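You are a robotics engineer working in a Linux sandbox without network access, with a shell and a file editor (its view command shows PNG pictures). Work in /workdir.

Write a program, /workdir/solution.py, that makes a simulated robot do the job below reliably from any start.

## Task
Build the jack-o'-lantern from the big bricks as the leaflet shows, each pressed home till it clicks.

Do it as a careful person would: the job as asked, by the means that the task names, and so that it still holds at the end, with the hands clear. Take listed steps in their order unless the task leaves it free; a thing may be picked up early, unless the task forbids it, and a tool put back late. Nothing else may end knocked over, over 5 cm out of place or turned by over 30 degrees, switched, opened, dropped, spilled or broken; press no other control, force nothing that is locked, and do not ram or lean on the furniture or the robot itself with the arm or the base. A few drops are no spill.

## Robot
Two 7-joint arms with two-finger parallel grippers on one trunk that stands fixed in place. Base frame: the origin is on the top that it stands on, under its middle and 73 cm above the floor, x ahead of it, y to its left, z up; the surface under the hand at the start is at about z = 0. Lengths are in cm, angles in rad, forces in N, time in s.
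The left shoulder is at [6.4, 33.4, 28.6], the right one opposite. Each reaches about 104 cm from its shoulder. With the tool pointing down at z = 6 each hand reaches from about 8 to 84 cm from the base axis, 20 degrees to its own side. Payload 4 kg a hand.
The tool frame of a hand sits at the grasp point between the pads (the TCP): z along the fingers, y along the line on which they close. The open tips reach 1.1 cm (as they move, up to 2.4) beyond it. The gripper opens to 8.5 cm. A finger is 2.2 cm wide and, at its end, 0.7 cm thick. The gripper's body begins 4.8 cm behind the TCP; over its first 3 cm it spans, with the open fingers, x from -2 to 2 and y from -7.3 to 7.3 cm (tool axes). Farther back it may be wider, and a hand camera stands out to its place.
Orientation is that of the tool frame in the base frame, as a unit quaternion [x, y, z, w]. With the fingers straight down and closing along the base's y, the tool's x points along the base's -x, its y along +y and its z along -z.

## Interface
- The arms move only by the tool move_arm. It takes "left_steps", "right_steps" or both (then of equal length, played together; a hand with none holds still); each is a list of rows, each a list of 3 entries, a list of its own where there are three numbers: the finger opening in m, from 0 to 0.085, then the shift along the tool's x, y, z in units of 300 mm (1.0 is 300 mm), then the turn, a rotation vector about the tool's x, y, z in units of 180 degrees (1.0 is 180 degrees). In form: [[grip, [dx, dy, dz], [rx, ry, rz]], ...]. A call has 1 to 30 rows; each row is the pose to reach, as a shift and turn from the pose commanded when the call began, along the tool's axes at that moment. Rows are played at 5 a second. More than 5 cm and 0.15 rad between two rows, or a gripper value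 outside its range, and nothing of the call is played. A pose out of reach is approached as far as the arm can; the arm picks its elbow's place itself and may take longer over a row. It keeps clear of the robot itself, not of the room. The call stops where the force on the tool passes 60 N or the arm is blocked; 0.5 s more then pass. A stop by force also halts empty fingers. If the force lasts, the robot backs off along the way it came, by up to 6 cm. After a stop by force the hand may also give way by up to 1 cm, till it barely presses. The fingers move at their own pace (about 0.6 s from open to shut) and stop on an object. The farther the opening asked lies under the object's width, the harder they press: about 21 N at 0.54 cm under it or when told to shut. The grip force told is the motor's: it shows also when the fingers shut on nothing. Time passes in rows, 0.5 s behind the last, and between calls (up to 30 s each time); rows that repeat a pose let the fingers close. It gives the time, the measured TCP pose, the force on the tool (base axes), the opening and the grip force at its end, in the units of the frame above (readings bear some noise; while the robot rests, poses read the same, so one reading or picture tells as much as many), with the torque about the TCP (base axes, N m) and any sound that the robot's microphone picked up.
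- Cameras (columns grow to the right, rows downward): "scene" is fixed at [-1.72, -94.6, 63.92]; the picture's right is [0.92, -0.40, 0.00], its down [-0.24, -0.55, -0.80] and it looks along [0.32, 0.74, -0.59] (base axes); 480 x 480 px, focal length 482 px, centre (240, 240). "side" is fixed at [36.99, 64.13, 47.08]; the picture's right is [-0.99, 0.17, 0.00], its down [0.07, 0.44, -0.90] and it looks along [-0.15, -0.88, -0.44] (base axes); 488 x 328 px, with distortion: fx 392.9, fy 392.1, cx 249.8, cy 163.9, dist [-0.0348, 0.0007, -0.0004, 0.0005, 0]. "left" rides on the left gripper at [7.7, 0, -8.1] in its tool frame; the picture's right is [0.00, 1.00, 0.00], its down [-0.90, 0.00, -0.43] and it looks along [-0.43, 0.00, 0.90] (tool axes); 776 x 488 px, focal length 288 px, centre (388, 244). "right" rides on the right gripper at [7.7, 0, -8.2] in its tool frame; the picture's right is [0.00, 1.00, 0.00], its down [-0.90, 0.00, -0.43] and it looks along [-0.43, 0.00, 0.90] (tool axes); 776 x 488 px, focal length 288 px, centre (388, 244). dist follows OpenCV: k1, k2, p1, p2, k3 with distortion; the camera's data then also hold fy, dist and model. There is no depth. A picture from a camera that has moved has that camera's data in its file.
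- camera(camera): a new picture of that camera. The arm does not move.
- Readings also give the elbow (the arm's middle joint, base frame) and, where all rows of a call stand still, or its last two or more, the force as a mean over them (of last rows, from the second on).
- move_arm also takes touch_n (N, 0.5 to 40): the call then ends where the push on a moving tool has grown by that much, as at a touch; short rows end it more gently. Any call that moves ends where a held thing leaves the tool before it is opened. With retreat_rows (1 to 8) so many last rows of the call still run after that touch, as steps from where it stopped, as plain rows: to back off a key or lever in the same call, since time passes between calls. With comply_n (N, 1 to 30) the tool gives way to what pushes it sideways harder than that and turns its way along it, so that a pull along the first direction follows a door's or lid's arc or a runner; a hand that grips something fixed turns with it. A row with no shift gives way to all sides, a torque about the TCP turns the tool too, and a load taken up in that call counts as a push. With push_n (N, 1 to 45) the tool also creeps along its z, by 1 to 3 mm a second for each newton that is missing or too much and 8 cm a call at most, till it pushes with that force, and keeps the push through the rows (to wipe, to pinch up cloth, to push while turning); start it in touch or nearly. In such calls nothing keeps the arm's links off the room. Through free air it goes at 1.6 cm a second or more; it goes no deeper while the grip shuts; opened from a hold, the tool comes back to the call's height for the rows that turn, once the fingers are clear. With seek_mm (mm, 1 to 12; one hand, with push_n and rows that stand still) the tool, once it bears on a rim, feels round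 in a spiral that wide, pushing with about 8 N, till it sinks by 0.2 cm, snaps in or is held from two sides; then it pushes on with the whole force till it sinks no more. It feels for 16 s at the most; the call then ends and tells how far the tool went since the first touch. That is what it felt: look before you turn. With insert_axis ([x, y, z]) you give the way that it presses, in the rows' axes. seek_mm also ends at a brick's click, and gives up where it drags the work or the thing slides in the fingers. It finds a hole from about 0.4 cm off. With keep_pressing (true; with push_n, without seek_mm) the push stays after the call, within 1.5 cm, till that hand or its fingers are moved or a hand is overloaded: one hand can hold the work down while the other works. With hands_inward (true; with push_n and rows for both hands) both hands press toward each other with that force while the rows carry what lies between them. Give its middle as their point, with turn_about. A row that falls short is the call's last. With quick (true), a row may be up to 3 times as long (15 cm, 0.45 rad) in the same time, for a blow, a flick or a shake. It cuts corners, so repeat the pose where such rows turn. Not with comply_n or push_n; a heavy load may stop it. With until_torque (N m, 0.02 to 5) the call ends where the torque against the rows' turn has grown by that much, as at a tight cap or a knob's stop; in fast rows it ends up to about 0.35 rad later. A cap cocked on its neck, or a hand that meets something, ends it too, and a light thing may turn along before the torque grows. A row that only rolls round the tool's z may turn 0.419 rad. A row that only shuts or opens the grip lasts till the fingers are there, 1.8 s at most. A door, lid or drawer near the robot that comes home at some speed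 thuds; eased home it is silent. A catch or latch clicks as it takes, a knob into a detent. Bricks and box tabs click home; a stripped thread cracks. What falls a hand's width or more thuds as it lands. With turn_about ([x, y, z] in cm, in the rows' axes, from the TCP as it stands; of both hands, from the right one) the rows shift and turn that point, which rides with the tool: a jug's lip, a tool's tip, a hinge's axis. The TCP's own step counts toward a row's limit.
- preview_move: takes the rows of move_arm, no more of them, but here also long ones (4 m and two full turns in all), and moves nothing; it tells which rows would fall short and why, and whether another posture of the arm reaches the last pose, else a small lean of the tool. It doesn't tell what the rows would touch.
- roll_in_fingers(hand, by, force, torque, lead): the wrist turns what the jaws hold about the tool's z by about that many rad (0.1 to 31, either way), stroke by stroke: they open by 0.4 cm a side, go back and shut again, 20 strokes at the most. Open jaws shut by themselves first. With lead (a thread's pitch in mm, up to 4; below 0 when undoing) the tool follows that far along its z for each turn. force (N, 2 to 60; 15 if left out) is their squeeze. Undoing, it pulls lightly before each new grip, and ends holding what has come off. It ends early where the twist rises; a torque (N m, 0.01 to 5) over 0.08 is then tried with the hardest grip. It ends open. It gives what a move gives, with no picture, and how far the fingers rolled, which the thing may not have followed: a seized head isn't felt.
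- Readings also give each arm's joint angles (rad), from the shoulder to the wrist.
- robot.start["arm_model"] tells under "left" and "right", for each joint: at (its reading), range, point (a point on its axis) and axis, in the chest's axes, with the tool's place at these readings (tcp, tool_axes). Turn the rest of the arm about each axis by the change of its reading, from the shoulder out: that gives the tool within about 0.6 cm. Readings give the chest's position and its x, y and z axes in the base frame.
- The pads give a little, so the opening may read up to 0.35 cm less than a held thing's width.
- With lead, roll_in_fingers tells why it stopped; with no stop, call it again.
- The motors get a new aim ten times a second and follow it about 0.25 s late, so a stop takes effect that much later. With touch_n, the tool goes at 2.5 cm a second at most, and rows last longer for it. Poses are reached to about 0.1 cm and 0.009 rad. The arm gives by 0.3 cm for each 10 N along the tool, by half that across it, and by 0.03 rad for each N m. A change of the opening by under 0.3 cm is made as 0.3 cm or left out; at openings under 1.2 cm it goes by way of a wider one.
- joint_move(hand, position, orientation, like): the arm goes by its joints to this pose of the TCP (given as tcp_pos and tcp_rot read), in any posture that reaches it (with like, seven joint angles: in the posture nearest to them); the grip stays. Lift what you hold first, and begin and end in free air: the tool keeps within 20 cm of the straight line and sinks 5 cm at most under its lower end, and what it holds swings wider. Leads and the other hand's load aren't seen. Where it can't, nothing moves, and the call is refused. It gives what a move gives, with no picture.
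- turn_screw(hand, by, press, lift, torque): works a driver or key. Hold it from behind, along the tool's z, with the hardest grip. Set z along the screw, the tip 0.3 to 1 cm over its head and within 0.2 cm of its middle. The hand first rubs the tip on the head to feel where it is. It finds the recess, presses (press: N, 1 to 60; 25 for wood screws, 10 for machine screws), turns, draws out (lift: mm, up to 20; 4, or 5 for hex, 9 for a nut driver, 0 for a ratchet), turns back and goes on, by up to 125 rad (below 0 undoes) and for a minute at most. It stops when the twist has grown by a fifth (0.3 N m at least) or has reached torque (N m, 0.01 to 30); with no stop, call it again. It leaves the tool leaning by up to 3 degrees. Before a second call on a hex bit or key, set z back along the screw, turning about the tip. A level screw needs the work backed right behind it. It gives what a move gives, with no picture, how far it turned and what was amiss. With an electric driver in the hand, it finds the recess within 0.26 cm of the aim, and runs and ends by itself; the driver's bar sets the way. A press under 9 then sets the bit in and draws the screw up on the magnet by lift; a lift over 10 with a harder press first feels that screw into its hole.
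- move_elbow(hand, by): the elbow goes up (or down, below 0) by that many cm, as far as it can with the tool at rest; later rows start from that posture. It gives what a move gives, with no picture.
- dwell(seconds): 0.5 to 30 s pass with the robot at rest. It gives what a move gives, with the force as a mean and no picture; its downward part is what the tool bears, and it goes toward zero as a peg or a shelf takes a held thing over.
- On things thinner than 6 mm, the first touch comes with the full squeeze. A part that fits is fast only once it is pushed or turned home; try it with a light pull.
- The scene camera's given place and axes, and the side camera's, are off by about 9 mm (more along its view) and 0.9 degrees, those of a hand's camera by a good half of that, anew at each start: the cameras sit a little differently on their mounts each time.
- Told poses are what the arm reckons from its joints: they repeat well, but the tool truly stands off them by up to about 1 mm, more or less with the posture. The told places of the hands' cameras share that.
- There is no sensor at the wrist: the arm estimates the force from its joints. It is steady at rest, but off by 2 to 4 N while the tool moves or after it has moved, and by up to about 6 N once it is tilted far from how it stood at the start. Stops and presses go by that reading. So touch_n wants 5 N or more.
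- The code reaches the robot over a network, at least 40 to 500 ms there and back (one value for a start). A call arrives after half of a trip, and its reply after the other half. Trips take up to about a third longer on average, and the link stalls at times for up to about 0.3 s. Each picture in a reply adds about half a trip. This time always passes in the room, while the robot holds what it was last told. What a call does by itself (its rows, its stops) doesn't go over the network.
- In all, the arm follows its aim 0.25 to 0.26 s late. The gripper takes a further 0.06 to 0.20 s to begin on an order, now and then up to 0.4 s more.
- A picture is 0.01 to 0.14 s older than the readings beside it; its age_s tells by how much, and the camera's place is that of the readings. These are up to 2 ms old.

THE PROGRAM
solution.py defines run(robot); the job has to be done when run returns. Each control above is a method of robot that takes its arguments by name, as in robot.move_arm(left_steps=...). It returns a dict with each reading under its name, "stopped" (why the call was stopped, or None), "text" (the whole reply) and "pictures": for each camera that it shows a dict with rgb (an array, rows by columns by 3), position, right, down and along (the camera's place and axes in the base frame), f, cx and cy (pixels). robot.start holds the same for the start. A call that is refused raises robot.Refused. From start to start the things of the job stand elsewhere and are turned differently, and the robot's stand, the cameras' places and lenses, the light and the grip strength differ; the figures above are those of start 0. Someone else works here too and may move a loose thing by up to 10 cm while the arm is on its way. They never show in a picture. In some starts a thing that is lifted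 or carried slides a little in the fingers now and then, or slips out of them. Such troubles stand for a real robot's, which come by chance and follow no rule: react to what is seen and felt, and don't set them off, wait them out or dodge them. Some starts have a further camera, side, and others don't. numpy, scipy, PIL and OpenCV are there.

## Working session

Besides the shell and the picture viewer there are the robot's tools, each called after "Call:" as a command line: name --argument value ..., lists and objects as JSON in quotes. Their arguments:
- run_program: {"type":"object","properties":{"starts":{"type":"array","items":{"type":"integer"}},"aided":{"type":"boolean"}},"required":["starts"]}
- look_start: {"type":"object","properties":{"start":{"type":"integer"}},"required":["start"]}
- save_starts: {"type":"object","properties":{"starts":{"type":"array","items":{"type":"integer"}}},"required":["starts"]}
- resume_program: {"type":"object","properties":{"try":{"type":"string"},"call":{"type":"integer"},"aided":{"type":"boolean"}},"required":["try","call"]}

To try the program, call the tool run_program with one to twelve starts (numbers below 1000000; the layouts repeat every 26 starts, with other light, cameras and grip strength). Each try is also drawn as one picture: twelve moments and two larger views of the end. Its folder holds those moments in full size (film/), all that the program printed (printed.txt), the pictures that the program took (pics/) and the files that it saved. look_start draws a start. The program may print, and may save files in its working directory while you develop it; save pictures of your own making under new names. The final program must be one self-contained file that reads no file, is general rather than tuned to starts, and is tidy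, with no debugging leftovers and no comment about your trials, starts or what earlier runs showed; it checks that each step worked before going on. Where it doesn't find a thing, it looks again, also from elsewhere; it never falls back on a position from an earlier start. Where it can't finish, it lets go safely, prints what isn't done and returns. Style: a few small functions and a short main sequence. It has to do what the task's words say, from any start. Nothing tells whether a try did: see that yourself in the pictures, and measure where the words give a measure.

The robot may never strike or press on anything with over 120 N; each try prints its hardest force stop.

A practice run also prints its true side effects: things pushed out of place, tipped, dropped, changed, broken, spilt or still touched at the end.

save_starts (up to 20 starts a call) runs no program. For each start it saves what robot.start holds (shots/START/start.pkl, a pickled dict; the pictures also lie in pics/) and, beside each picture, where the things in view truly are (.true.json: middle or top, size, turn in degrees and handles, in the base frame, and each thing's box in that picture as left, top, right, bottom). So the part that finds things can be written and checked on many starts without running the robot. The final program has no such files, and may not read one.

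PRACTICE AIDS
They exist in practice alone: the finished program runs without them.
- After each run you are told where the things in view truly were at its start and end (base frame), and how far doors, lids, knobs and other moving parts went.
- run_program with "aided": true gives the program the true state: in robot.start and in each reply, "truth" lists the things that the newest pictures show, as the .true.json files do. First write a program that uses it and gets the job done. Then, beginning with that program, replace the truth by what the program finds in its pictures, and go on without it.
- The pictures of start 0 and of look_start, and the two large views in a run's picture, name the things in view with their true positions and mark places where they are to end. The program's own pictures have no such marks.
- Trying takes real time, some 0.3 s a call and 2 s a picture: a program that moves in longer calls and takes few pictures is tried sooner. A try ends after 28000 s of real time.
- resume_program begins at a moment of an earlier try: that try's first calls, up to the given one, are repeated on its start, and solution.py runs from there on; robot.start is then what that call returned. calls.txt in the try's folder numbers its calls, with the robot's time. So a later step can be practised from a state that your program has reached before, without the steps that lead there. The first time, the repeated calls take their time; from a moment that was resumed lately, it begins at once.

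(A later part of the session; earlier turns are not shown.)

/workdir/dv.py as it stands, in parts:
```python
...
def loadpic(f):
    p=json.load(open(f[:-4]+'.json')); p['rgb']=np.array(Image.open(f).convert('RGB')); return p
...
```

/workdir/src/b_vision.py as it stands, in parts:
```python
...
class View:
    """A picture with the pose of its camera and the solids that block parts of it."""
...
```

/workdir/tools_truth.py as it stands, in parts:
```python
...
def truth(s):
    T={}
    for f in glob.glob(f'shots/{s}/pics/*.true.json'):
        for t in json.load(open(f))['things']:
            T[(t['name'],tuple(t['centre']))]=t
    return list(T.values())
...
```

```bash
cd /workdir && ls -la . src runs tmp | head -120
```

```text
.:
total 96
drwxr-xr-x  8 agent agent  4096 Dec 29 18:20 .
drwxr-xr-x 22 root  root   4096 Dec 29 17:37 ..
-rw-r--r--  1 agent agent  1537 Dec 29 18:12 col.py
-rw-r--r--  1 agent agent   881 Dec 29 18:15 dv.py
-rw-r--r--  1 agent agent   950 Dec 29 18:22 exp.py
-rw-r--r--  1 agent agent  1686 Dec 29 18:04 lib_dev.py
-rw-r--r--  1 agent agent   560 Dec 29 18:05 mont.py
drwxr-xr-x  2 agent agent  4096 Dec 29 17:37 pics
drwxr-xr-x 16 agent agent  4096 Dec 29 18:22 runs
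drwxr-xr-x 34 agent agent  4096 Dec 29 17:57 shots
-rw-r--r--  1 agent agent 18754 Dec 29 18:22 solution.py
drwxr-xr-x  2 agent agent  4096 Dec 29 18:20 src
drwxr-xr-x  3 agent agent  4096 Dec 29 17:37 start0
-rw-r--r--  1 agent agent   520 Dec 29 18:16 t1.py
-rw-r--r--  1 agent agent   884 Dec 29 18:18 t2.py
-rw-r--r--  1 agent agent   596 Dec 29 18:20 t3.py
drwxr-xr-x  2 agent agent  4096 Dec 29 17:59 tmp
-rw-r--r--  1 agent agent   463 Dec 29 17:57 tools_montage.py
-rw-r--r--  1 agent agent   725 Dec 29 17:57 tools_truth.py

runs:
total 64
drwxr-xr-x 16 agent agent 4096 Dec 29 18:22 .
drwxr-xr-x  8 agent agent 4096 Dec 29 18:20 ..
drwxr-xr-x  4 agent agent 4096 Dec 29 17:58 003_start0
drwxr-xr-x  4 agent agent 4096 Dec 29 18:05 004_start14
drwxr-xr-x  4 agent agent 4096 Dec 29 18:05 004_start3
drwxr-xr-x  4 agent agent 4096 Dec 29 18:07 005_start0
drwxr-xr-x  4 agent agent 4096 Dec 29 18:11 006_start0
drwxr-xr-x  4 agent agent 4096 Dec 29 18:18 007_start0
drwxr-xr-x  4 agent agent 4096 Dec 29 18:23 008_start0
drwxr-xr-x  4 agent agent 4096 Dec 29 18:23 008_start13
drwxr-xr-x  4 agent agent 4096 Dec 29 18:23 008_start14
drwxr-xr-x  4 agent agent 4096 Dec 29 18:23 008_start15
drwxr-xr-x  4 agent agent 4096 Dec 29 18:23 008_start20
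drwxr-xr-x  4 agent agent 4096 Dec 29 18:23 008_start22
drwxr-xr-x  4 agent agent 4096 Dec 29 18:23 008_start3
drwxr-xr-x  4 agent agent 4096 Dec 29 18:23 008_start8

src:
total 32
drwxr-xr-x 2 agent agent 4096 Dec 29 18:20 .
drwxr-xr-x 8 agent agent 4096 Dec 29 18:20 ..
-rw-r--r-- 1 agent agent 5316 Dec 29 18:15 a_shapes.py
-rw-r--r-- 1 agent agent 4862 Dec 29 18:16 b_vision.py
-rw-r--r-- 1 agent agent 7626 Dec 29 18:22 c_arm.py

tmp:
total 9976
drwxr-xr-x 2 agent agent    4096 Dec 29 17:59 .
drwxr-xr-x 8 agent agent    4096 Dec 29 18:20 ..
-rw-r--r-- 1 agent agent 2915258 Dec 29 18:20 a.png
-rw-r--r-- 1 agent agent 2909028 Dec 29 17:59 b.png
-rw-r--r-- 1 agent agent 4377156 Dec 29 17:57 m.png
```

```bash
cd /workdir && cat src/a_shapes.py src/b_vision.py
```

```text
"""Builds the leaflet's jack-o'-lantern from the big bricks, guided by the two hand cameras.

Lengths are in cm, angles in degrees, poses are 4x4 matrices in the base frame.
"""
import itertools
from collections import namedtuple

import cv2
import numpy as np
from scipy.optimize import least_squares
from scipy.spatial import ConvexHull
from scipy.spatial.transform import Rotation

PITCH, BRICK, PLATE = 1.6, 1.92, 0.64
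STUD_HEIGHT, STUD_RADIUS, HOLE_RADIUS = 0.45, 0.47, 0.28
MAT_TOP = 0.9


# ---------------------------------------------------------------- poses

def pose(xyz=(0, 0, 0), turn=(0, 0, 0)):
    """The pose with this position and this rotation vector."""
    T = np.eye(4)
    T[:3, :3] = Rotation.from_rotvec(np.array(turn, float), degrees=True).as_matrix()
    T[:3, 3] = xyz
    return T


def turn_of(T):
    return Rotation.from_matrix(T[:3, :3]).as_rotvec(degrees=True)


def twist_of(T):
    return np.concatenate([T[:3, 3], turn_of(T)])


def moved(T, points):
    return points @ T[:3, :3].T + T[:3, 3]


def heading(vector):
    return np.degrees(np.arctan2(vector[1], vector[0]))


def lean_of(T):
    """How far the pose's z axis is off the vertical."""
    return np.degrees(np.arccos(np.clip(T[2, 2], -1, 1)))


def wrapped(angle):
    return (angle + 180) % 360 - 180


inv, norm = np.linalg.inv, np.linalg.norm


# ---------------------------------------------------------------- parts

class Shape:
    """A convex prism along y with studs; its origin is the middle of its underside."""

    def __init__(self, name, colour, cols, rows, height, top="studs"):
        self.name, self.colour, self.height, self.top = name, colour, height, top
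        self.half = a, b = cols * PITCH / 2 - 0.01, rows * PITCH / 2 - 0.01
        crest = [(a, 0.35), (0, height)] if top == "slope" else [(a, height)]
        profile = [(-a, 0), (a, 0), *crest, (-a, height)]
        near, far = (np.array([(x, y, z) for x, z in profile]) for y in (-b, b))
        self.planes = np.unique(ConvexHull([*near, *far]).equations.round(6), axis=0)
        stud_cols = {"studs": cols, "slope": 1, "smooth": 0}[top]
        self.studs = [np.array([(i - (cols - 1) / 2) * PITCH, (j - (rows - 1) / 2) * PITCH, height + STUD_HEIGHT])
                      for i in range(stud_cols) for j in range(rows)]
        around = np.array([(np.cos(t), np.sin(t), 0) for t in np.arange(8) * np.pi / 4])
        self.outline = np.vstack([near, far, *(stud + STUD_RADIUS * around for stud in self.studs)])
        self.middle = np.array([0, 0, height / 2])
        self.turns = 1 if top == "slope" else 4 if cols == rows else 2

        # Edge samples: point, direction, and whether it lies on the rim of a stud's hole.
        samples = []
        for p, q in [*zip(near, far), *zip(near, np.roll(near, 1, 0)), *zip(far, np.roll(far, 1, 0))]:
            count = max(1, round(norm(q - p) / 0.3))
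            samples += [(*(p + (q - p) * (k + 0.5) / count), *(q - p) / norm(q - p), 0) for k in range(count)]
        samples += [(*(stud + HOLE_RADIUS * r), -r[1], r[0], 0, 1) for stud in self.studs for r in around]
        self.edges = np.array(samples)


Body = namedtuple("Body", "shape pose")

BASE = Shape("base plate", "green", 10, 6, PLATE)
ORANGE_1, ORANGE_2, ORANGE_3, ORANGE_4 = (Shape(f"orange 2x{n}", "orange", n, 2, BRICK) for n in (1, 2, 3, 4))
BLACK_2, BLACK_4 = (Shape(f"black 2x{n}", "black", n, 2, BRICK) for n in (2, 4))
YELLOW = Shape("yellow 2x2", "yellow", 2, 2, BRICK)
SLOPE = Shape("orange slope", "orange", 2, 2, BRICK, "slope")
LEAF = Shape("green 2x3 plate", "green", 3, 2, PLATE)
STALK = Shape("brown 2x2", "brown", 2, 2, BRICK)
TILE = Shape("brown tile", "brown", 2, 2, PLATE, "smooth")

# The leaflet, step by step: each part with its middle, in studs from the middle of the base plate.
COURSES = [
    [(ORANGE_3, -1.5), (ORANGE_3, 1.5)],
    [(BLACK_4, 0), (ORANGE_2, -3), (ORANGE_2, 3)],
    [(YELLOW, 0), (ORANGE_3, -2.5), (ORANGE_3, 2.5)],
    [(ORANGE_2, 0), (BLACK_2, -2), (BLACK_2, 2), (ORANGE_1, -3.5), (ORANGE_1, 3.5)],
    [(ORANGE_4, 0), (SLOPE, -3), (SLOPE, 3)],
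    [(LEAF, -0.5)],
    [(STALK, 0)],
    [(TILE, 0)],
]
LEVELS = PLATE + np.cumsum([0] + [course[0][0].height for course in COURSES])
SEATS = [Body(shape, pose((at * PITCH, 0, level), (0, 0, 180 * (shape is SLOPE and at < 0))))
         for course, level in zip(COURSES, LEVELS) for shape, at in course]
KINDS = list(dict.fromkeys(seat.shape for seat in SEATS))


def placed(bodies, T):
    return [Body(shape, T @ at) for shape, at in bodies]


def middle_of(body):
    return moved(body.pose, body.shape.middle)


def edge_points(bodies):
    return np.vstack([np.empty((0, 3))] + [moved(at, shape.edges[:, :3]) for shape, at in bodies])


def hidden(points, eye, solids):
    """Which points are hidden from the eye by any of the solids, each given as (planes, pose)."""
    out = np.zeros(len(points), bool)
    for planes, T in solids:
        back = inv(T)
        local = moved(back, points)
        height = local @ planes[:, :3].T + planes[:, 3] + 0.015
        rate = (moved(back, eye) - local) @ planes[:, :3].T + 1e-12
        cross = -height / rate
        enter = np.where(rate < 0, cross, 0).max(1).clip(0)
        leave = np.where(rate > 0, cross, 1).min(1)
        out |= enter < leave
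    return out


# ---------------------------------------------------------------- pictures

class View:
    """A picture with the pose of its camera and the solids that block parts of it."""

    def __init__(self, picture, mount, blockers=()):
        self.told = np.eye(4)
        self.told[:3] = np.column_stack([picture[key] for key in ("right", "down", "along", "position")])
        self.told[:3, :3] = Rotation.from_matrix(self.told[:3, :3]).as_matrix()
        self.pose = self.told @ mount
        self.eye = self.pose[:3, 3]
        self.f, self.centre = picture["f"], np.array([picture["cx"], picture["cy"]]) - 0.5
        self.rgb = cv2.GaussianBlur(picture["rgb"].astype(np.float32), (0, 0), 0.7)
        self.blockers = list(blockers)

    def project(self, points):
        local = (points - self.eye) @ self.pose[:3, :3]
        return self.centre + self.f * local[..., :2] / local[..., 2:].clip(0.1)

    def on_level(self, pixels, z):
        """Where the rays through these pixels meet the height z."""
        flat = (np.asarray(pixels, float) - self.centre) / self.f
        rays = flat @ self.pose[:3, :2].T + self.pose[:3, 2]
        return self.eye + rays * (z - self.eye[2]) / np.minimum(rays[..., 2:], -0.05)

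    def sample(self, pixels):
        return cv2.remap(self.rgb, pixels.astype(np.float32), None, cv2.INTER_LINEAR, borderMode=cv2.BORDER_REPLICATE)

    def shows(self, points, margin=4, solids=()):
        pixels = self.project(points)
        inside = ((pixels > margin) & (pixels < np.array(self.rgb.shape[1::-1]) - margin)).all(1)
        return inside & ~hidden(points, self.eye, [*self.blockers, *solids])

    def edges_near(self, points, directions, is_rim, reach):
        """Looks across each model edge: how far the picture's edge is (px), its contrast, and px per cm of shift."""
        pixels = self.project(points)
        along = self.project(points + 0.01 * directions) - pixels
        across = np.column_stack([along[:, 1], -along[:, 0]]) / norm(along, axis=1, keepdims=True).clip(1e-9)
        steps = np.arange(-reach - 1.5, reach + 1.6, 0.5)
        profile = np.sqrt(self.sample(pixels[:, None] + steps[:, None] * across[:, None]) + 4)
        change = profile[:, 2:] - profile[:, :-2]
        contrast = norm(change, axis=2)
        contrast[is_rim[:, None] & (change.sum(2) > 0)] = 0
        left, mid, right = contrast[:, :-2], contrast[:, 1:-1], contrast[:, 2:]
        peaks = np.where((mid >= left) & (mid > right), mid, 0) * np.exp(-0.5 * (steps[2:-2] / reach) ** 2)
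        best = np.arange(len(points)), peaks.argmax(1)
        bend = np.minimum(left[best] + right[best] - 2 * mid[best], -1e-6)
        offset = steps[2:-2][best[1]] + 0.25 * np.clip((left[best] - right[best]) / bend, -1, 1)
        gain = np.column_stack([((self.project(points + 0.01 * axis) - pixels) * across).sum(1) for axis in np.eye(3)])
        return offset, np.where(peaks[best] > 0, mid[best], 0), gain * 100


Fit = namedtuple("Fit", "pose found missing")


def fit(bodies, guess, views, leeway, reaches=(6, 3, 1.5)):
    """Moves a rigid group of bodies until its edges lie on the pictures' edges.

    leeway says how far each of the six coordinates, in the group's axes, may be off the guess.
    found and missing count the visible edge samples with and without a match.
    """
    points = edge_points(bodies)
    directions = np.vstack([shape.edges[:, 3:6] @ at[:3, :3].T for shape, at in bodies])
    is_rim = np.concatenate([shape.edges[:, 6] > 0 for shape, _ in bodies])
    stiffness, T = np.diag(1 / np.square(np.array(leeway, float))), guess
    for reach in reaches:
        solids = [(shape.planes, at) for shape, at in placed(bodies, T)]
        shown = [view.shows(moved(T, points), solids=solids) & ~(is_rim & (reach > 3)) for view in views]
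        for _ in range(3):
            normal, pull = stiffness.copy(), -stiffness @ twist_of(inv(guess) @ T)
            found = missing = 0
            for view, use in zip(views, shown):
                if not use.any():
                    continue
                offset, contrast, gain = view.edges_near(moved(T, points[use]), directions[use] @ T[:3, :3].T,
                                                         is_rim[use], reach)
                gain = gain @ T[:3, :3]
                rows = np.hstack([gain, np.radians(np.cross(points[use], gain))])
                weight = contrast ** 2 / (contrast ** 2 + 0.5 ** 2) / (1 + (2 * offset / reach) ** 2) / reach ** 2
                normal += rows.T @ (rows * weight[:, None])
                pull += rows.T @ (offset * weight)
                matched = (np.abs(offset) < 1) & (contrast > 0.35)
                found, missing = found + matched.sum(), missing + (~matched).sum()
            step = np.linalg.solve(normal, pull)
            T = T @ pose(step[:3], step[3:])
    return Fit(T, found, missing)
```

```bash
cd /workdir && cat src/c_arm.py exp.py dv.py mont.py tools_truth.py
```

```text
# ---------------------------------------------------------------- hands and arms

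UPPER_ARM, FOREARM, HAND = 42.1, 31.4, 31.0
DOWN = pose(turn=(180, 0, 0))
WIDE = 8.5


class Blocked(Exception):
    """A move or a step did not go as planned; the job may go on in another way."""


class Stuck(Exception):
    """The job cannot go on."""


def tip_depth(opening):
    """How far the fingertips reach beyond the TCP."""
    return np.interp(opening, (0, 2, 3.2, 4.6, 5.7, 7, WIDE), (2.42, 2.42, 2.34, 2.14, 1.9, 1.58, 1.1))


def hand_boxes(opening):
    """Boxes (low corner, high corner) round the hand: tips, fingers and links in pairs, then palm, wrist, camera."""
    y, tip = opening / 2, tip_depth(opening)
    pairs = [(1.1, y + 0.8, tip - 1.2, tip), (1.2, y + 1.8, tip - 4, tip - 1.2), (2, 5.3 + y / 2, -8.5, tip - 4)]
    boxes = [((-x, min(s * y, s * out), back), (x, max(s * y, s * out), front))
             for x, out, back, front in pairs for s in (-1, 1)]
    return np.array(boxes + [((-2, -4.7, -8.5), (2, 4.7, -4.8)), ((-5.6, -4.7, -35), (4.7, 4.7, -8)),
                             ((0, -3.5, -18), (9.7, 3.5, -8))])


def box_planes(box):
    return np.column_stack([np.vstack([-np.eye(3), np.eye(3)]), np.concatenate([box[0], -box[1]])])


def box_corners(boxes):
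    return np.array([list(itertools.product(*zip(*box))) for box in boxes])


def gaps(tcp, boxes, points):
    """The distance from each of the hand's boxes to the nearest point."""
    local = moved(inv(tcp), points[norm(points[:, :2] - tcp[:2, 3], axis=1) < 32])
    outside = np.maximum(boxes[:, :1] - local, local - boxes[:, 1:]).clip(0)
    return norm(outside, axis=2).min(1, initial=99)


def tool_at(xyz, yaw, tilt=(0, 0, 0)):
    """The tool pointing down with its camera toward yaw, then tilted."""
    return pose(xyz, tilt) @ pose(turn=(0, 0, yaw)) @ DOWN


def yaw_and_tilt(tcp):
    axis = np.cross(tcp[:3, 2], (0, 0, 1))
    tilt = axis / max(norm(axis), 1e-9) * (180 - lean_of(tcp))
    return heading((pose(turn=-tilt) @ tcp)[:3, 0]), tilt


def raised(T, height):
    return pose((0, 0, height)) @ T


def backed(tcp, distance):
    return tcp @ pose((0, 0, -distance))


class Arm:
    def __init__(self, robot, side):
        self.robot, self.side, self.sign = robot, side, 1 if side == "left" else -1
        self.shoulder = np.add(robot.start["chest position"], robot.start["arm_model"][side]["point"][1])
        self.posts = [np.zeros(2)] + [np.array(model["point"][0][:2]) for model in robot.start["arm_model"].values()]
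        self.mount = np.eye(4)
        self.grip = WIDE
        self.load = None
        self.read(robot.start)

    def read(self, reply):
        turn = Rotation.from_quat(reply[f"{self.side}_tcp_rot"]).as_rotvec(degrees=True)
        self.tcp = pose(reply[f"{self.side}_tcp_pos"], turn)
        self.opening = reply[f"{self.side}_gripper_width"]
        self.wrist_roll = -self.sign * np.degrees(reply[f"{self.side}_joint angles"][6])
        return reply

    def rows(self, path):
        back = inv(self.tcp)
        return [[self.grip / 100, list(twist[:3] / 30), list(twist[3:] / 180)]
                for twist in (twist_of(back @ T) for T in path)]

    def play(self, path, **options):
        return self.read(self.robot.move_arm(**{f"{self.side}_steps": self.rows(path)}, **options))

    def steps(self, path, stride=4.5):
        """The path in steps that are short enough for one row each."""
        out = []
        for a, b in zip([self.tcp, *path], path):
            shift, turn = b[:3, 3] - a[:3, 3], turn_of(b @ inv(a))
            count = int(max(norm(shift) / stride, norm(turn) / 8)) + 1
            for part in np.arange(1, count + 1) / count:
                out.append(pose(turn=turn * part) @ a)
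                out[-1][:3, 3] = a[:3, 3] + shift * part
        return out

    def follow(self, path, stride=4.5):
        """Moves along a path through free air."""
        steps = self.steps(path, stride)
        while steps:
            chunk = list(itertools.takewhile(lambda T: norm(turn_of(inv(self.tcp) @ T)) < 170, steps[:28]))
            reply = self.play(chunk)
            steps = steps[len(chunk):]
            off = twist_of(inv(self.tcp) @ chunk[-1])
            if reply["stopped"] or norm(off[:3]) > 1 or norm(off[3:]) > 3:
                raise Blocked(f"the {self.side} hand did not get through: {reply['stopped'] or 'out of reach'}")

    def feel(self, goal, force=5):
        """Moves slowly to the goal; tells whether a touch ended the move."""
        return bool(self.play(self.steps([goal], 0.25), touch_n=force)["stopped"])

    def jaws(self, opening):
        self.grip = float(np.clip(opening, 0, WIDE))
        self.play([self.tcp])

    def reaches(self, path):
        steps = self.steps(path)
        picks = np.linspace(len(steps) - 1, 0, min(len(steps), 30)).round().astype(int)[::-1]
        reply = self.robot.preview_move(**{f"{self.side}_steps": self.rows([steps[k] for k in picks])})
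        return "fall short" not in reply["text"]

    def boxes(self):
        """The boxes round the hand and round what it holds."""
        if self.load is None:
            return hand_boxes(self.opening)
        outline = moved(self.load.pose, self.load.shape.outline)
        return np.array([*hand_boxes(self.opening), (outline.min(0), outline.max(0))])

    def look(self):
        blockers = [(box_planes(box), self.tcp) for box in hand_boxes(self.opening)[:7]]
        return View(self.robot.camera(camera=self.side)["pictures"][self.side], self.mount, blockers)

    def span(self, tcp):
        """From the shoulder to the wrist."""
        return backed(tcp, HAND)[:3, 3] - self.shoulder

    def strain(self, tcp):
        """0 for an easy posture, up to about 1 near the joints' limits, infinite beyond them."""
        span, z = self.span(tcp), tcp[:3, 2]
        length = norm(span)
        if not 26.5 < length < 72.3:
            return np.inf
        up = np.array([0, 0, 1]) - span * span[2] / length ** 2
        out = (UPPER_ARM ** 2 - FOREARM ** 2 + length ** 2) / (2 * length)
        forearm = (span * (1 - out / length) - up / norm(up) * np.sqrt(UPPER_ARM ** 2 - out ** 2)) / FOREARM
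        bend = np.degrees(np.arccos(forearm @ z))
        outward = forearm - z * (forearm @ z)
        roll = abs(heading(outward @ tcp[:3, :2]))
        if not 14 < bend < 110 or roll > 160 or np.cross(span, (0, 0, 1)) @ np.cross(z, forearm) < 0:
            return np.inf
        return max(0, (32 - length) / 6, (length - 67) / 5, (28 - bend) / 14, (bend - 95) / 15, (roll - 125) / 35)

    def sweep(self, goal):
        """Poses from here to the goal that turn the way the wrist can and swing wide of the robot's posts."""
        ends = []
        for tcp, roll in ((self.tcp, self.wrist_roll), (goal, 0)):
            yaw, tilt = yaw_and_tilt(tcp)
            near = heading(self.span(tcp)) + roll
            ends.append(np.array([*tcp[:3, 3], *tilt, near + wrapped(yaw - near)]))
        change = ends[1] - ends[0]
        count = int(max(norm(change[:3]) / 3.5, norm(change[3:]) / 7.5)) + 1
        path = [tool_at(state[:3], state[6], state[3:6]) for state in np.linspace(*ends, count + 1)]
        for post, back, radius in [(post, 8, 20) for post in self.posts] + [(self.shoulder[:2], HAND, 31)]:
            offsets = [backed(tcp, back)[:2, 3] - post for tcp in path]
            for k, offset in enumerate(offsets):
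                least = min(radius, norm(offsets[0]) + 2 * k, norm(offsets[-1]) + 2 * (count - k))
                path[k][:2, 3] += offset * max(0, least / norm(offset) - 1)
        return path
def run(robot):
    arms=[Arm(robot,s) for s in('left','right')]
    T=robot.start['truth']
    def go(a,g):
        try: a.follow(a.sweep(g))
        except Blocked as e: print(e)
    def park(a): go(a,tool_at((20,a.sign*68,28),a.sign*60))
    for a in arms:
        a.follow([raised(a.tcp,34-a.tcp[2,3])]); go(a,tool_at((32,a.sign*56,34),a.sign*90))
    yc=np.mean([t['centre'][1] for t in T])
    for a in arms:
        for y in (56,32,8):
            go(a,tool_at((33,a.sign*y,24),a.sign*90)); a.look()
        ys=[y for y in yc+np.array([-33,-11,11,33]) if y*a.sign>0]
        for y in ys:
            g=tool_at((36,y,11),a.sign*70 if y*a.sign>20 else a.sign*30)
            go(a,raised(g,10)); go(a,g); a.look(); go(a,raised(g,10))
        g=tool_at((20,a.sign*(5 if abs(yc)<15 or yc*a.sign<0 else 60),12),-a.sign*20 if abs(yc)<15 or yc*a.sign<0 else a.sign*60)
        go(a,raised(g,10)); go(a,g); a.look(); go(a,raised(g,10))
        park(a)
import json,glob,pickle,os,sys
from PIL import Image
for f in sorted(glob.glob('/workdir/src/[a-d]_*.py')): exec(compile(open(f).read(),f,'exec'))
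def loadpic(f):
    p=json.load(open(f[:-4]+'.json')); p['rgb']=np.array(Image.open(f).convert('RGB')); return p
def draw(view,bodies,im=None,sc=3,col=(0,255,255),solids=None):
    if im is None: im=cv2.resize((255*(view.rgb/255)**0.75).astype(np.uint8),None,fx=sc,fy=sc,interpolation=cv2.INTER_CUBIC)
    P=edge_points(bodies)
    if len(P):
        m=view.shows(P,solids=[(s.planes,T) for s,T in bodies])
        for u,v in (view.project(P[m])+0.5)*sc-0.5: cv2.circle(im,(int(u*16),int(v*16)),16*(1 if sc>1.5 else 0),col,-1,cv2.LINE_AA,4)
    return im
def crop(im,view,X,r,sc=3):
    u,v=((view.project(np.array(X,float))+0.5)*sc).astype(int); r=int(r*sc)
    return cv2.copyMakeBorder(im,r,r,r,r,0)[max(v,0):v+2*r,max(u,0):u+2*r]
import sys,glob
from PIL import Image,ImageDraw
out=sys.argv[1]; cols=int(sys.argv[2]); sc=float(sys.argv[3]); fs=sys.argv[4:]
ims=[Image.open(f).convert('RGB') for f in fs]
w=int(max(i.width for i in ims)*sc); h=int(max(i.height for i in ims)*sc)
W=Image.new('RGB',(w*cols,h*((len(ims)+cols-1)//cols)))
for k,(im,f) in enumerate(zip(ims,fs)):
    im=im.resize((int(im.width*sc),int(im.height*sc)),Image.LANCZOS); ImageDraw.Draw(im).text((3,3),'/'.join(f.split('/')[-3:]).replace('/pics',''),fill=(255,255,0)); W.paste(im,(w*(k%cols),h*(k//cols)))
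W.save(out)
import json,glob,pickle,sys
def truth(s):
    T={}
    for f in glob.glob(f'shots/{s}/pics/*.true.json'):
        for t in json.load(open(f))['things']:
            T[(t['name'],tuple(t['centre']))]=t
    return list(T.values())
if __name__=='__main__':
    for s in map(int,sys.argv[1:]):
        d=pickle.load(open(f'shots/{s}/start.pkl','rb'))
        print('==',s,d['left_tcp_pos'],d['right_tcp_pos'],d['chest position'],d['arm_model']['left']['point'][0],list(d['pictures']))
        for t in sorted(truth(s),key=lambda t:t['name']):
            print('  ',t['name'],t['centre'],t['size'],t['yaw'],t['tilt'],t['foot_top_z'],{k:v for k,v in t.items() if k not in('name','centre','size','yaw','tilt','foot_top_z','box')})
```

```bash
cd /workdir && ls runs/008_start0/pics | head -60; cat runs/008_start0/calls.txt | head -50; python mont.py tmp/a.png 3 0.8 $(ls runs/008_start14/pics/*.png | grep -v 000_)
```

```text
000_left.json
000_left.png
000_right.json
000_right.png
000_scene.json
000_scene.png
000_side.json
000_side.png
009_left.json
009_left.png
011_left.json
011_left.png
014_left.json
014_left.png
018_left.json
018_left.png
023_left.json
023_left.png
028_right.json
028_right.png
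030_right.json
030_right.png
033_right.json
033_right.png
037_right.json
037_right.png
042_right.json
042_right.png
047_right.json
047_right.png
052_right.json
052_right.png
1 1.6 s move_arm
2 7.2 s move_arm
3 10.7 s move_arm
4 11.7 s move_arm
5 15.3 s move_arm
6 16.9 s move_arm
7 17.1 s camera
8 19.6 s move_arm
9 19.9 s camera
10 23.1 s move_arm
11 23.4 s camera
12 27.0 s move_arm
13 28.6 s move_arm
14 28.8 s camera
15 30.6 s move_arm
16 33.0 s move_arm
17 34.7 s move_arm
18 34.9 s camera
19 36.6 s move_arm
20 42.9 s move_arm
21 44.5 s move_arm
22 44.7 s camera
23 47.4 s move_arm
24 47.6 s camera
25 50.9 s move_arm
26 51.1 s camera
27 55.8 s move_arm
28 57.4 s move_arm
29 57.6 s camera
30 60.1 s move_arm
31 62.6 s move_arm
32 64.1 s move_arm
33 64.4 s camera
34 66.1 s move_arm
35 68.5 s move_arm
36 70.2 s move_arm
37 70.4 s camera
38 72.1 s move_arm
39 77.6 s move_arm
40 79.1 s move_arm
41 79.4 s camera
42 81.2 s move_arm
43 82.7 s move_arm
```

View /workdir/tmp/a.png

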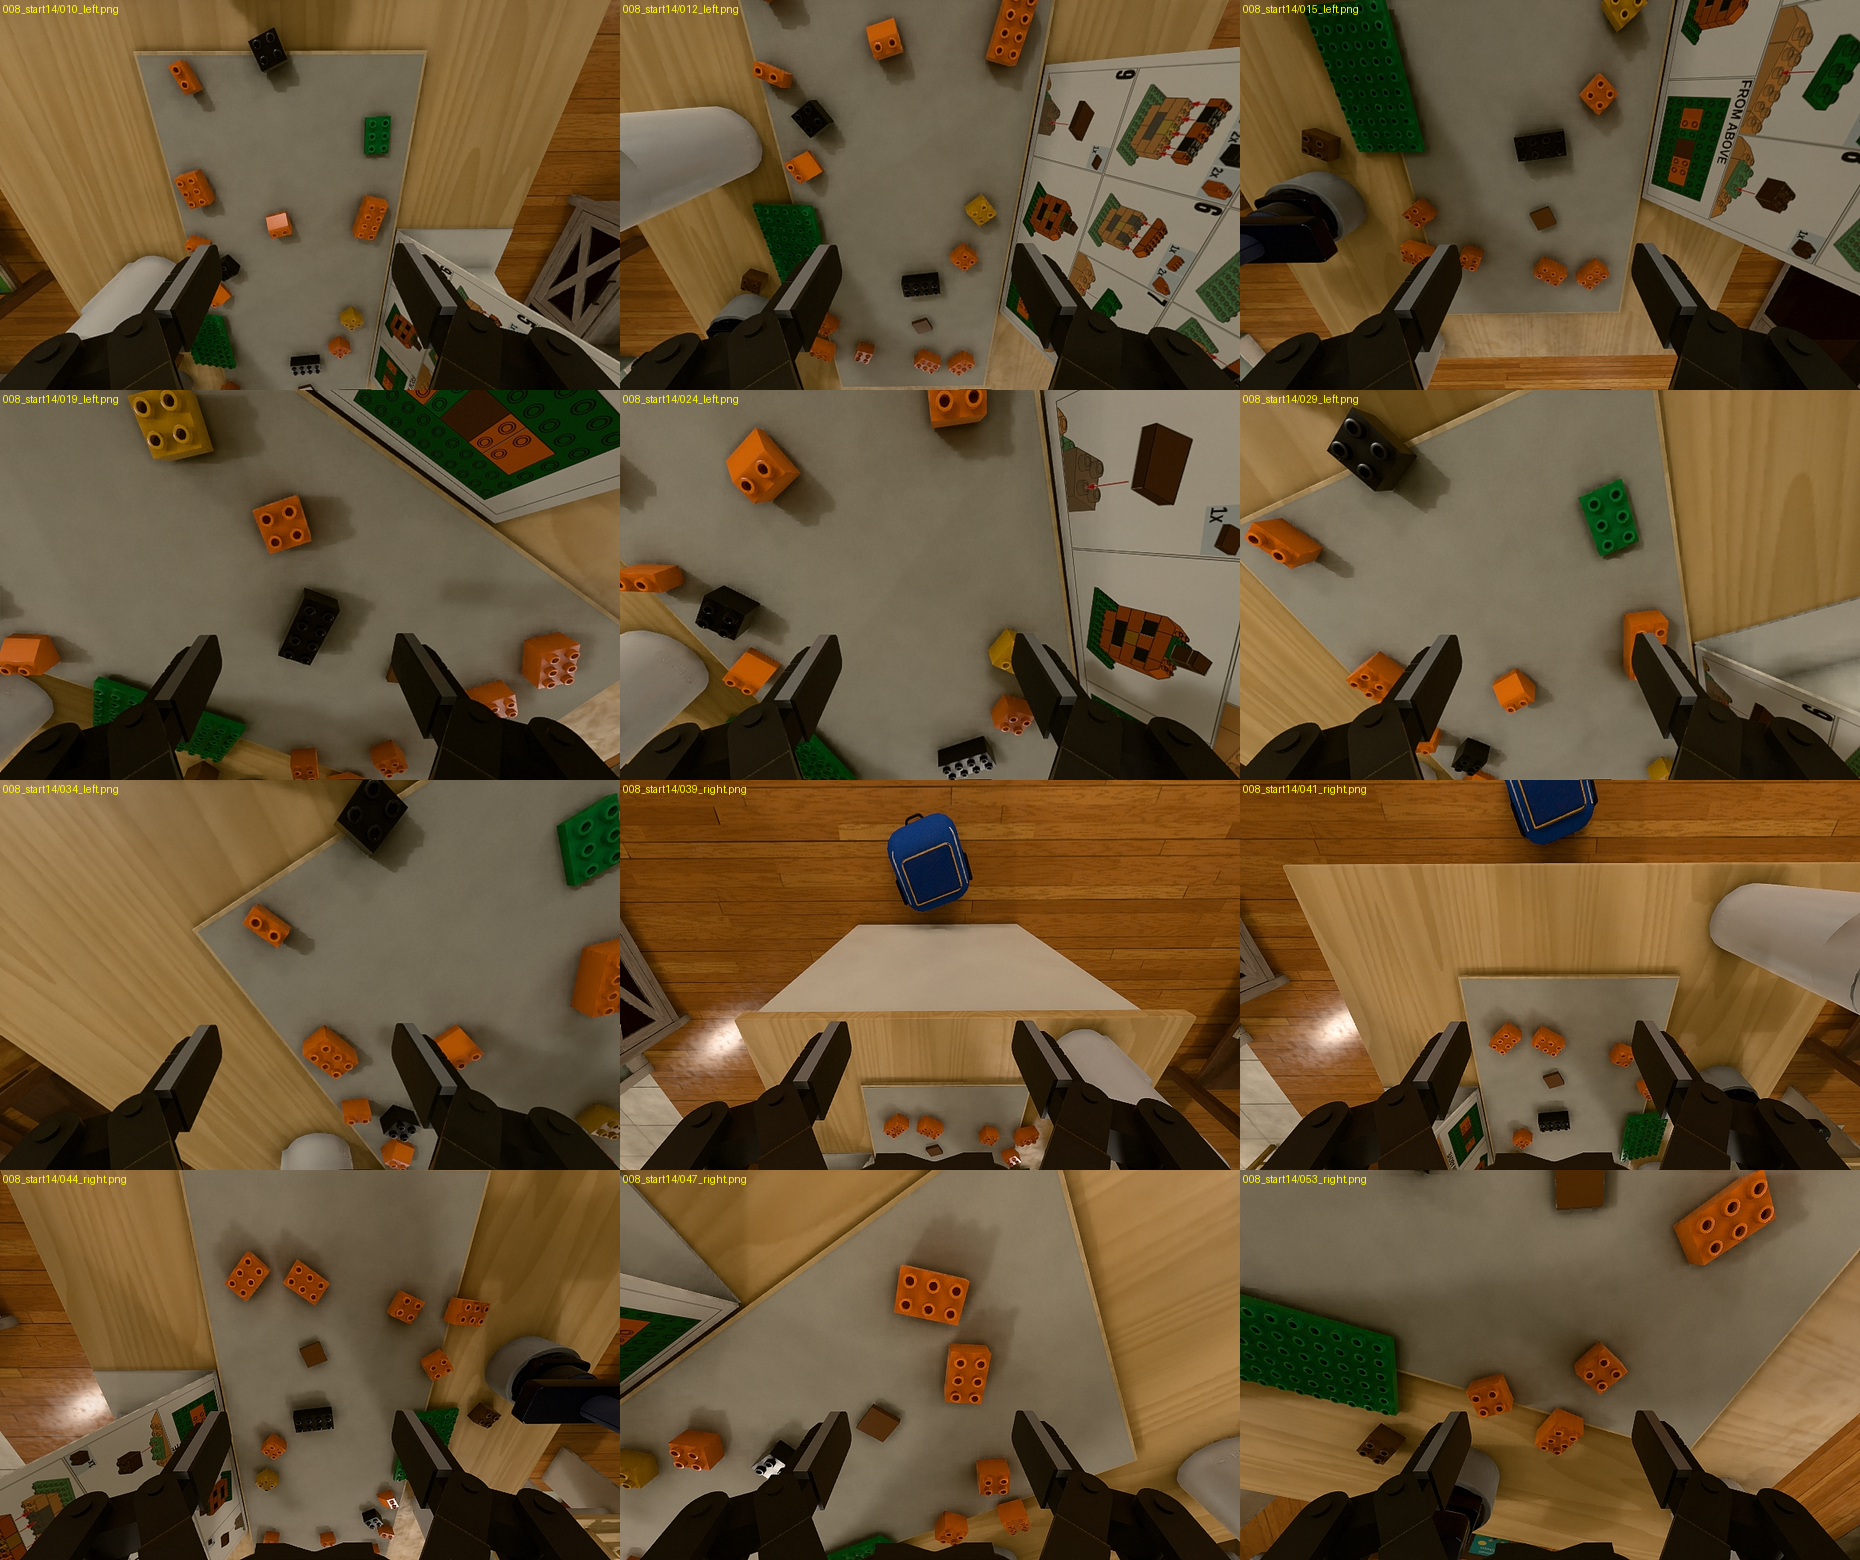

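```bash
cd /workdir && cat > t4.py <<'E'
from dv import *
def masks(view):
    log=np.log(view.rgb+4)
    red,warm=log[...,0]-log[...,1],log[...,1]-log[...,2]
    neutral=(abs(red)<0.2)&(abs(warm)<0.35)&(view.rgb[...,1]>55)
    g=np.median(log[neutral],axis=0)
    return np.exp(g)-4, neutral.mean()
for s in range(32):
    out=[]
    for c in ('left','right'):
        v=View(loadpic(f'shots/{s}/pics/000_{c}.png'),np.eye(4))
        g,n=masks(v); out.append(f"{g.round()} {np.log((g[0]+4)/(g[1]+4)):.2f} {np.log((g[1]+4)/(g[2]+4)):.2f} {n:.2f}")
    from tools_truth import truth
    p=[t for t in truth(s) if 'plate' in t['name']]
    print(s,out,[(t['centre'],t['yaw'],t['tilt']) for t in p])
E
python t4.py; python mont.py tmp/a.png 4 0.6 $(for s in 0 3 8 13 15 20 22; do ls runs/008_start$s/pics/*_left.png | sed -n '3,4p'; ls runs/008_start$s/pics/*_right.png | sed -n '3,4p'; done)
```

```text
0 ['[119. 109.  88.] 0.08 0.20 0.43', '[124. 117.  99.] 0.06 0.16 0.40'] [([31.0, -23.6, 1.4], -89.0, 0)]
1 ['[133. 121.  98.] 0.09 0.20 0.50', '[113. 103.  82.] 0.09 0.22 0.45'] [([31.0, -23.6, 1.4], -89.0, 0)]
2 ['[128. 120.  99.] 0.06 0.19 0.29', '[126. 116.  95.] 0.08 0.19 0.49'] [([24.8, 3.7, 1.4], -152.0, 0)]
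3 ['[136. 123. 100.] 0.10 0.20 0.34', '[133. 112.  86.] 0.17 0.25 0.32'] [([18.5, -39.3, 1.4], -89.0, 0)]
4 ['[115. 111.  95.] 0.03 0.15 0.44', '[114. 108.  91.] 0.05 0.17 0.54'] [([22.7, 10.8, 1.4], -4.0, 0)]
5 ['[133. 117.  94.] 0.12 0.21 0.42', '[135. 132. 113.] 0.02 0.15 0.37'] [([29.0, -26.3, 1.4], -177.0, 0)]
6 ['[139. 133. 112.] 0.05 0.17 0.29', '[129. 120.  99.] 0.07 0.19 0.55'] [([24.5, 4.8, 1.4], -159.0, 0)]
7 ['[123. 115.  95.] 0.06 0.18 0.26', '[105.  95.  76.] 0.10 0.21 0.52'] [([24.9, -2.7, 1.4], 92.0, 0)]
8 ['[120. 112.  92.] 0.07 0.18 0.39', '[114. 105.  86.] 0.08 0.19 0.54'] [([27.2, -14.3, 1.4], 2.0, 0)]
9 ['[120. 112.  93.] 0.07 0.18 0.53', '[123. 113.  94.] 0.08 0.18 0.41'] [([30.3, -9.9, 1.4], 176.0, 0)]
10 ['[104.  96.  77.] 0.07 0.21 0.38', '[124. 112.  89.] 0.10 0.22 0.51'] [([26.6, -5.6, 1.4], 79.0, 0)]
11 ['[105.  98.  78.] 0.07 0.22 0.33', '[144. 129. 102.] 0.11 0.23 0.52'] [([19.0, 3.0, 1.4], 7.0, 0)]
12 ['[136. 117.  88.] 0.14 0.28 0.37', '[137. 121.  92.] 0.12 0.27 0.42'] [([23.7, 4.4, 1.4], 50.0, 0)]
13 ['[133. 125. 105.] 0.06 0.17 0.32', '[124. 116.  99.] 0.07 0.16 0.56'] [([24.2, -1.5, 1.4], 102.0, 0)]
14 ['[111. 102.  81.] 0.08 0.22 0.38', '[128. 114.  90.] 0.12 0.23 0.45'] [([11.8, 16.0, 1.3], -88.0, 8)]
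15 ['[121. 112.  91.] 0.07 0.20 0.37', '[134. 125. 102.] 0.07 0.20 0.48'] [([21.5, -0.1, 1.4], -176.0, 0)]
16 ['[119. 109.  89.] 0.09 0.20 0.44', '[103.  99.  81.] 0.04 0.19 0.47'] [([22.7, -22.0, 1.4], 68.0, 0)]
17 ['[114. 107.  88.] 0.07 0.18 0.44', '[124. 116.  96.] 0.07 0.18 0.54'] [([26.0, -8.6, 1.4], -89.0, 0)]
18 ['[124. 115.  97.] 0.08 0.16 0.40', '[126. 118. 100.] 0.06 0.16 0.38'] [([30.0, -22.8, 1.4], -89.0, 0)]
19 ['[134. 122. 100.] 0.09 0.20 0.41', '[77. 71. 57.] 0.08 0.20 0.50'] [([21.5, 4.5, 1.4], -79.0, 0)]
20 ['[113. 105.  86.] 0.07 0.19 0.48', '[116. 111.  93.] 0.04 0.17 0.55'] [([15.7, -16.7, 1.2], -104.0, 6)]
21 ['[130. 131. 111.] -0.01 0.16 0.29', '[115. 111.  93.] 0.04 0.17 0.56'] [([31.0, -3.6, 1.4], -89.0, 0)]
22 ['[131. 122. 101.] 0.07 0.18 0.36', '[134. 127. 106.] 0.05 0.18 0.55'] [([29.4, -4.4, 1.4], -89.0, 0)]
23 ['[97. 92. 75.] 0.05 0.20 0.23', '[113. 107.  88.] 0.05 0.19 0.49'] [([25.1, -1.4, 1.4], 90.0, 0)]
24 ['[127. 121. 103.] 0.04 0.16 0.49', '[120. 111.  94.] 0.07 0.16 0.40'] [([26.0, -25.7, 1.4], 163.0, 0)]
25 ['[122. 109.  89.] 0.11 0.20 0.45', '[102.  95.  80.] 0.07 0.17 0.38'] [([17.7, -24.0, 1.4], -94.0, 9)]
26 ['[134. 122. 105.] 0.09 0.15 0.49', '[123. 115.  96.] 0.06 0.18 0.48'] [([31.0, -23.6, 1.4], -89.0, 0)]
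27 ['[116. 111.  92.] 0.04 0.18 0.49', '[118. 107.  86.] 0.09 0.22 0.37'] [([31.0, -23.6, 1.4], -89.0, 0)]
28 ['[100.  93.  75.] 0.07 0.20 0.38', '[135. 124. 101.] 0.08 0.20 0.53'] [([24.8, 3.7, 1.4], -152.0, 0)]
29 ['[122. 117. 100.] 0.05 0.15 0.48', '[114. 106.  89.] 0.07 0.17 0.51'] [([18.5, -39.3, 1.4], -89.0, 0)]
30 ['[117. 105.  82.] 0.11 0.23 0.33', '[123. 108.  86.] 0.12 0.22 0.44'] [([22.7, 10.8, 1.4], -4.0, 0)]
31 ['[128. 117.  96.] 0.09 0.19 0.42', '[128. 116.  95.] 0.09 0.19 0.46'] [([29.0, -26.2, 1.4], -177.0, 0)]
```

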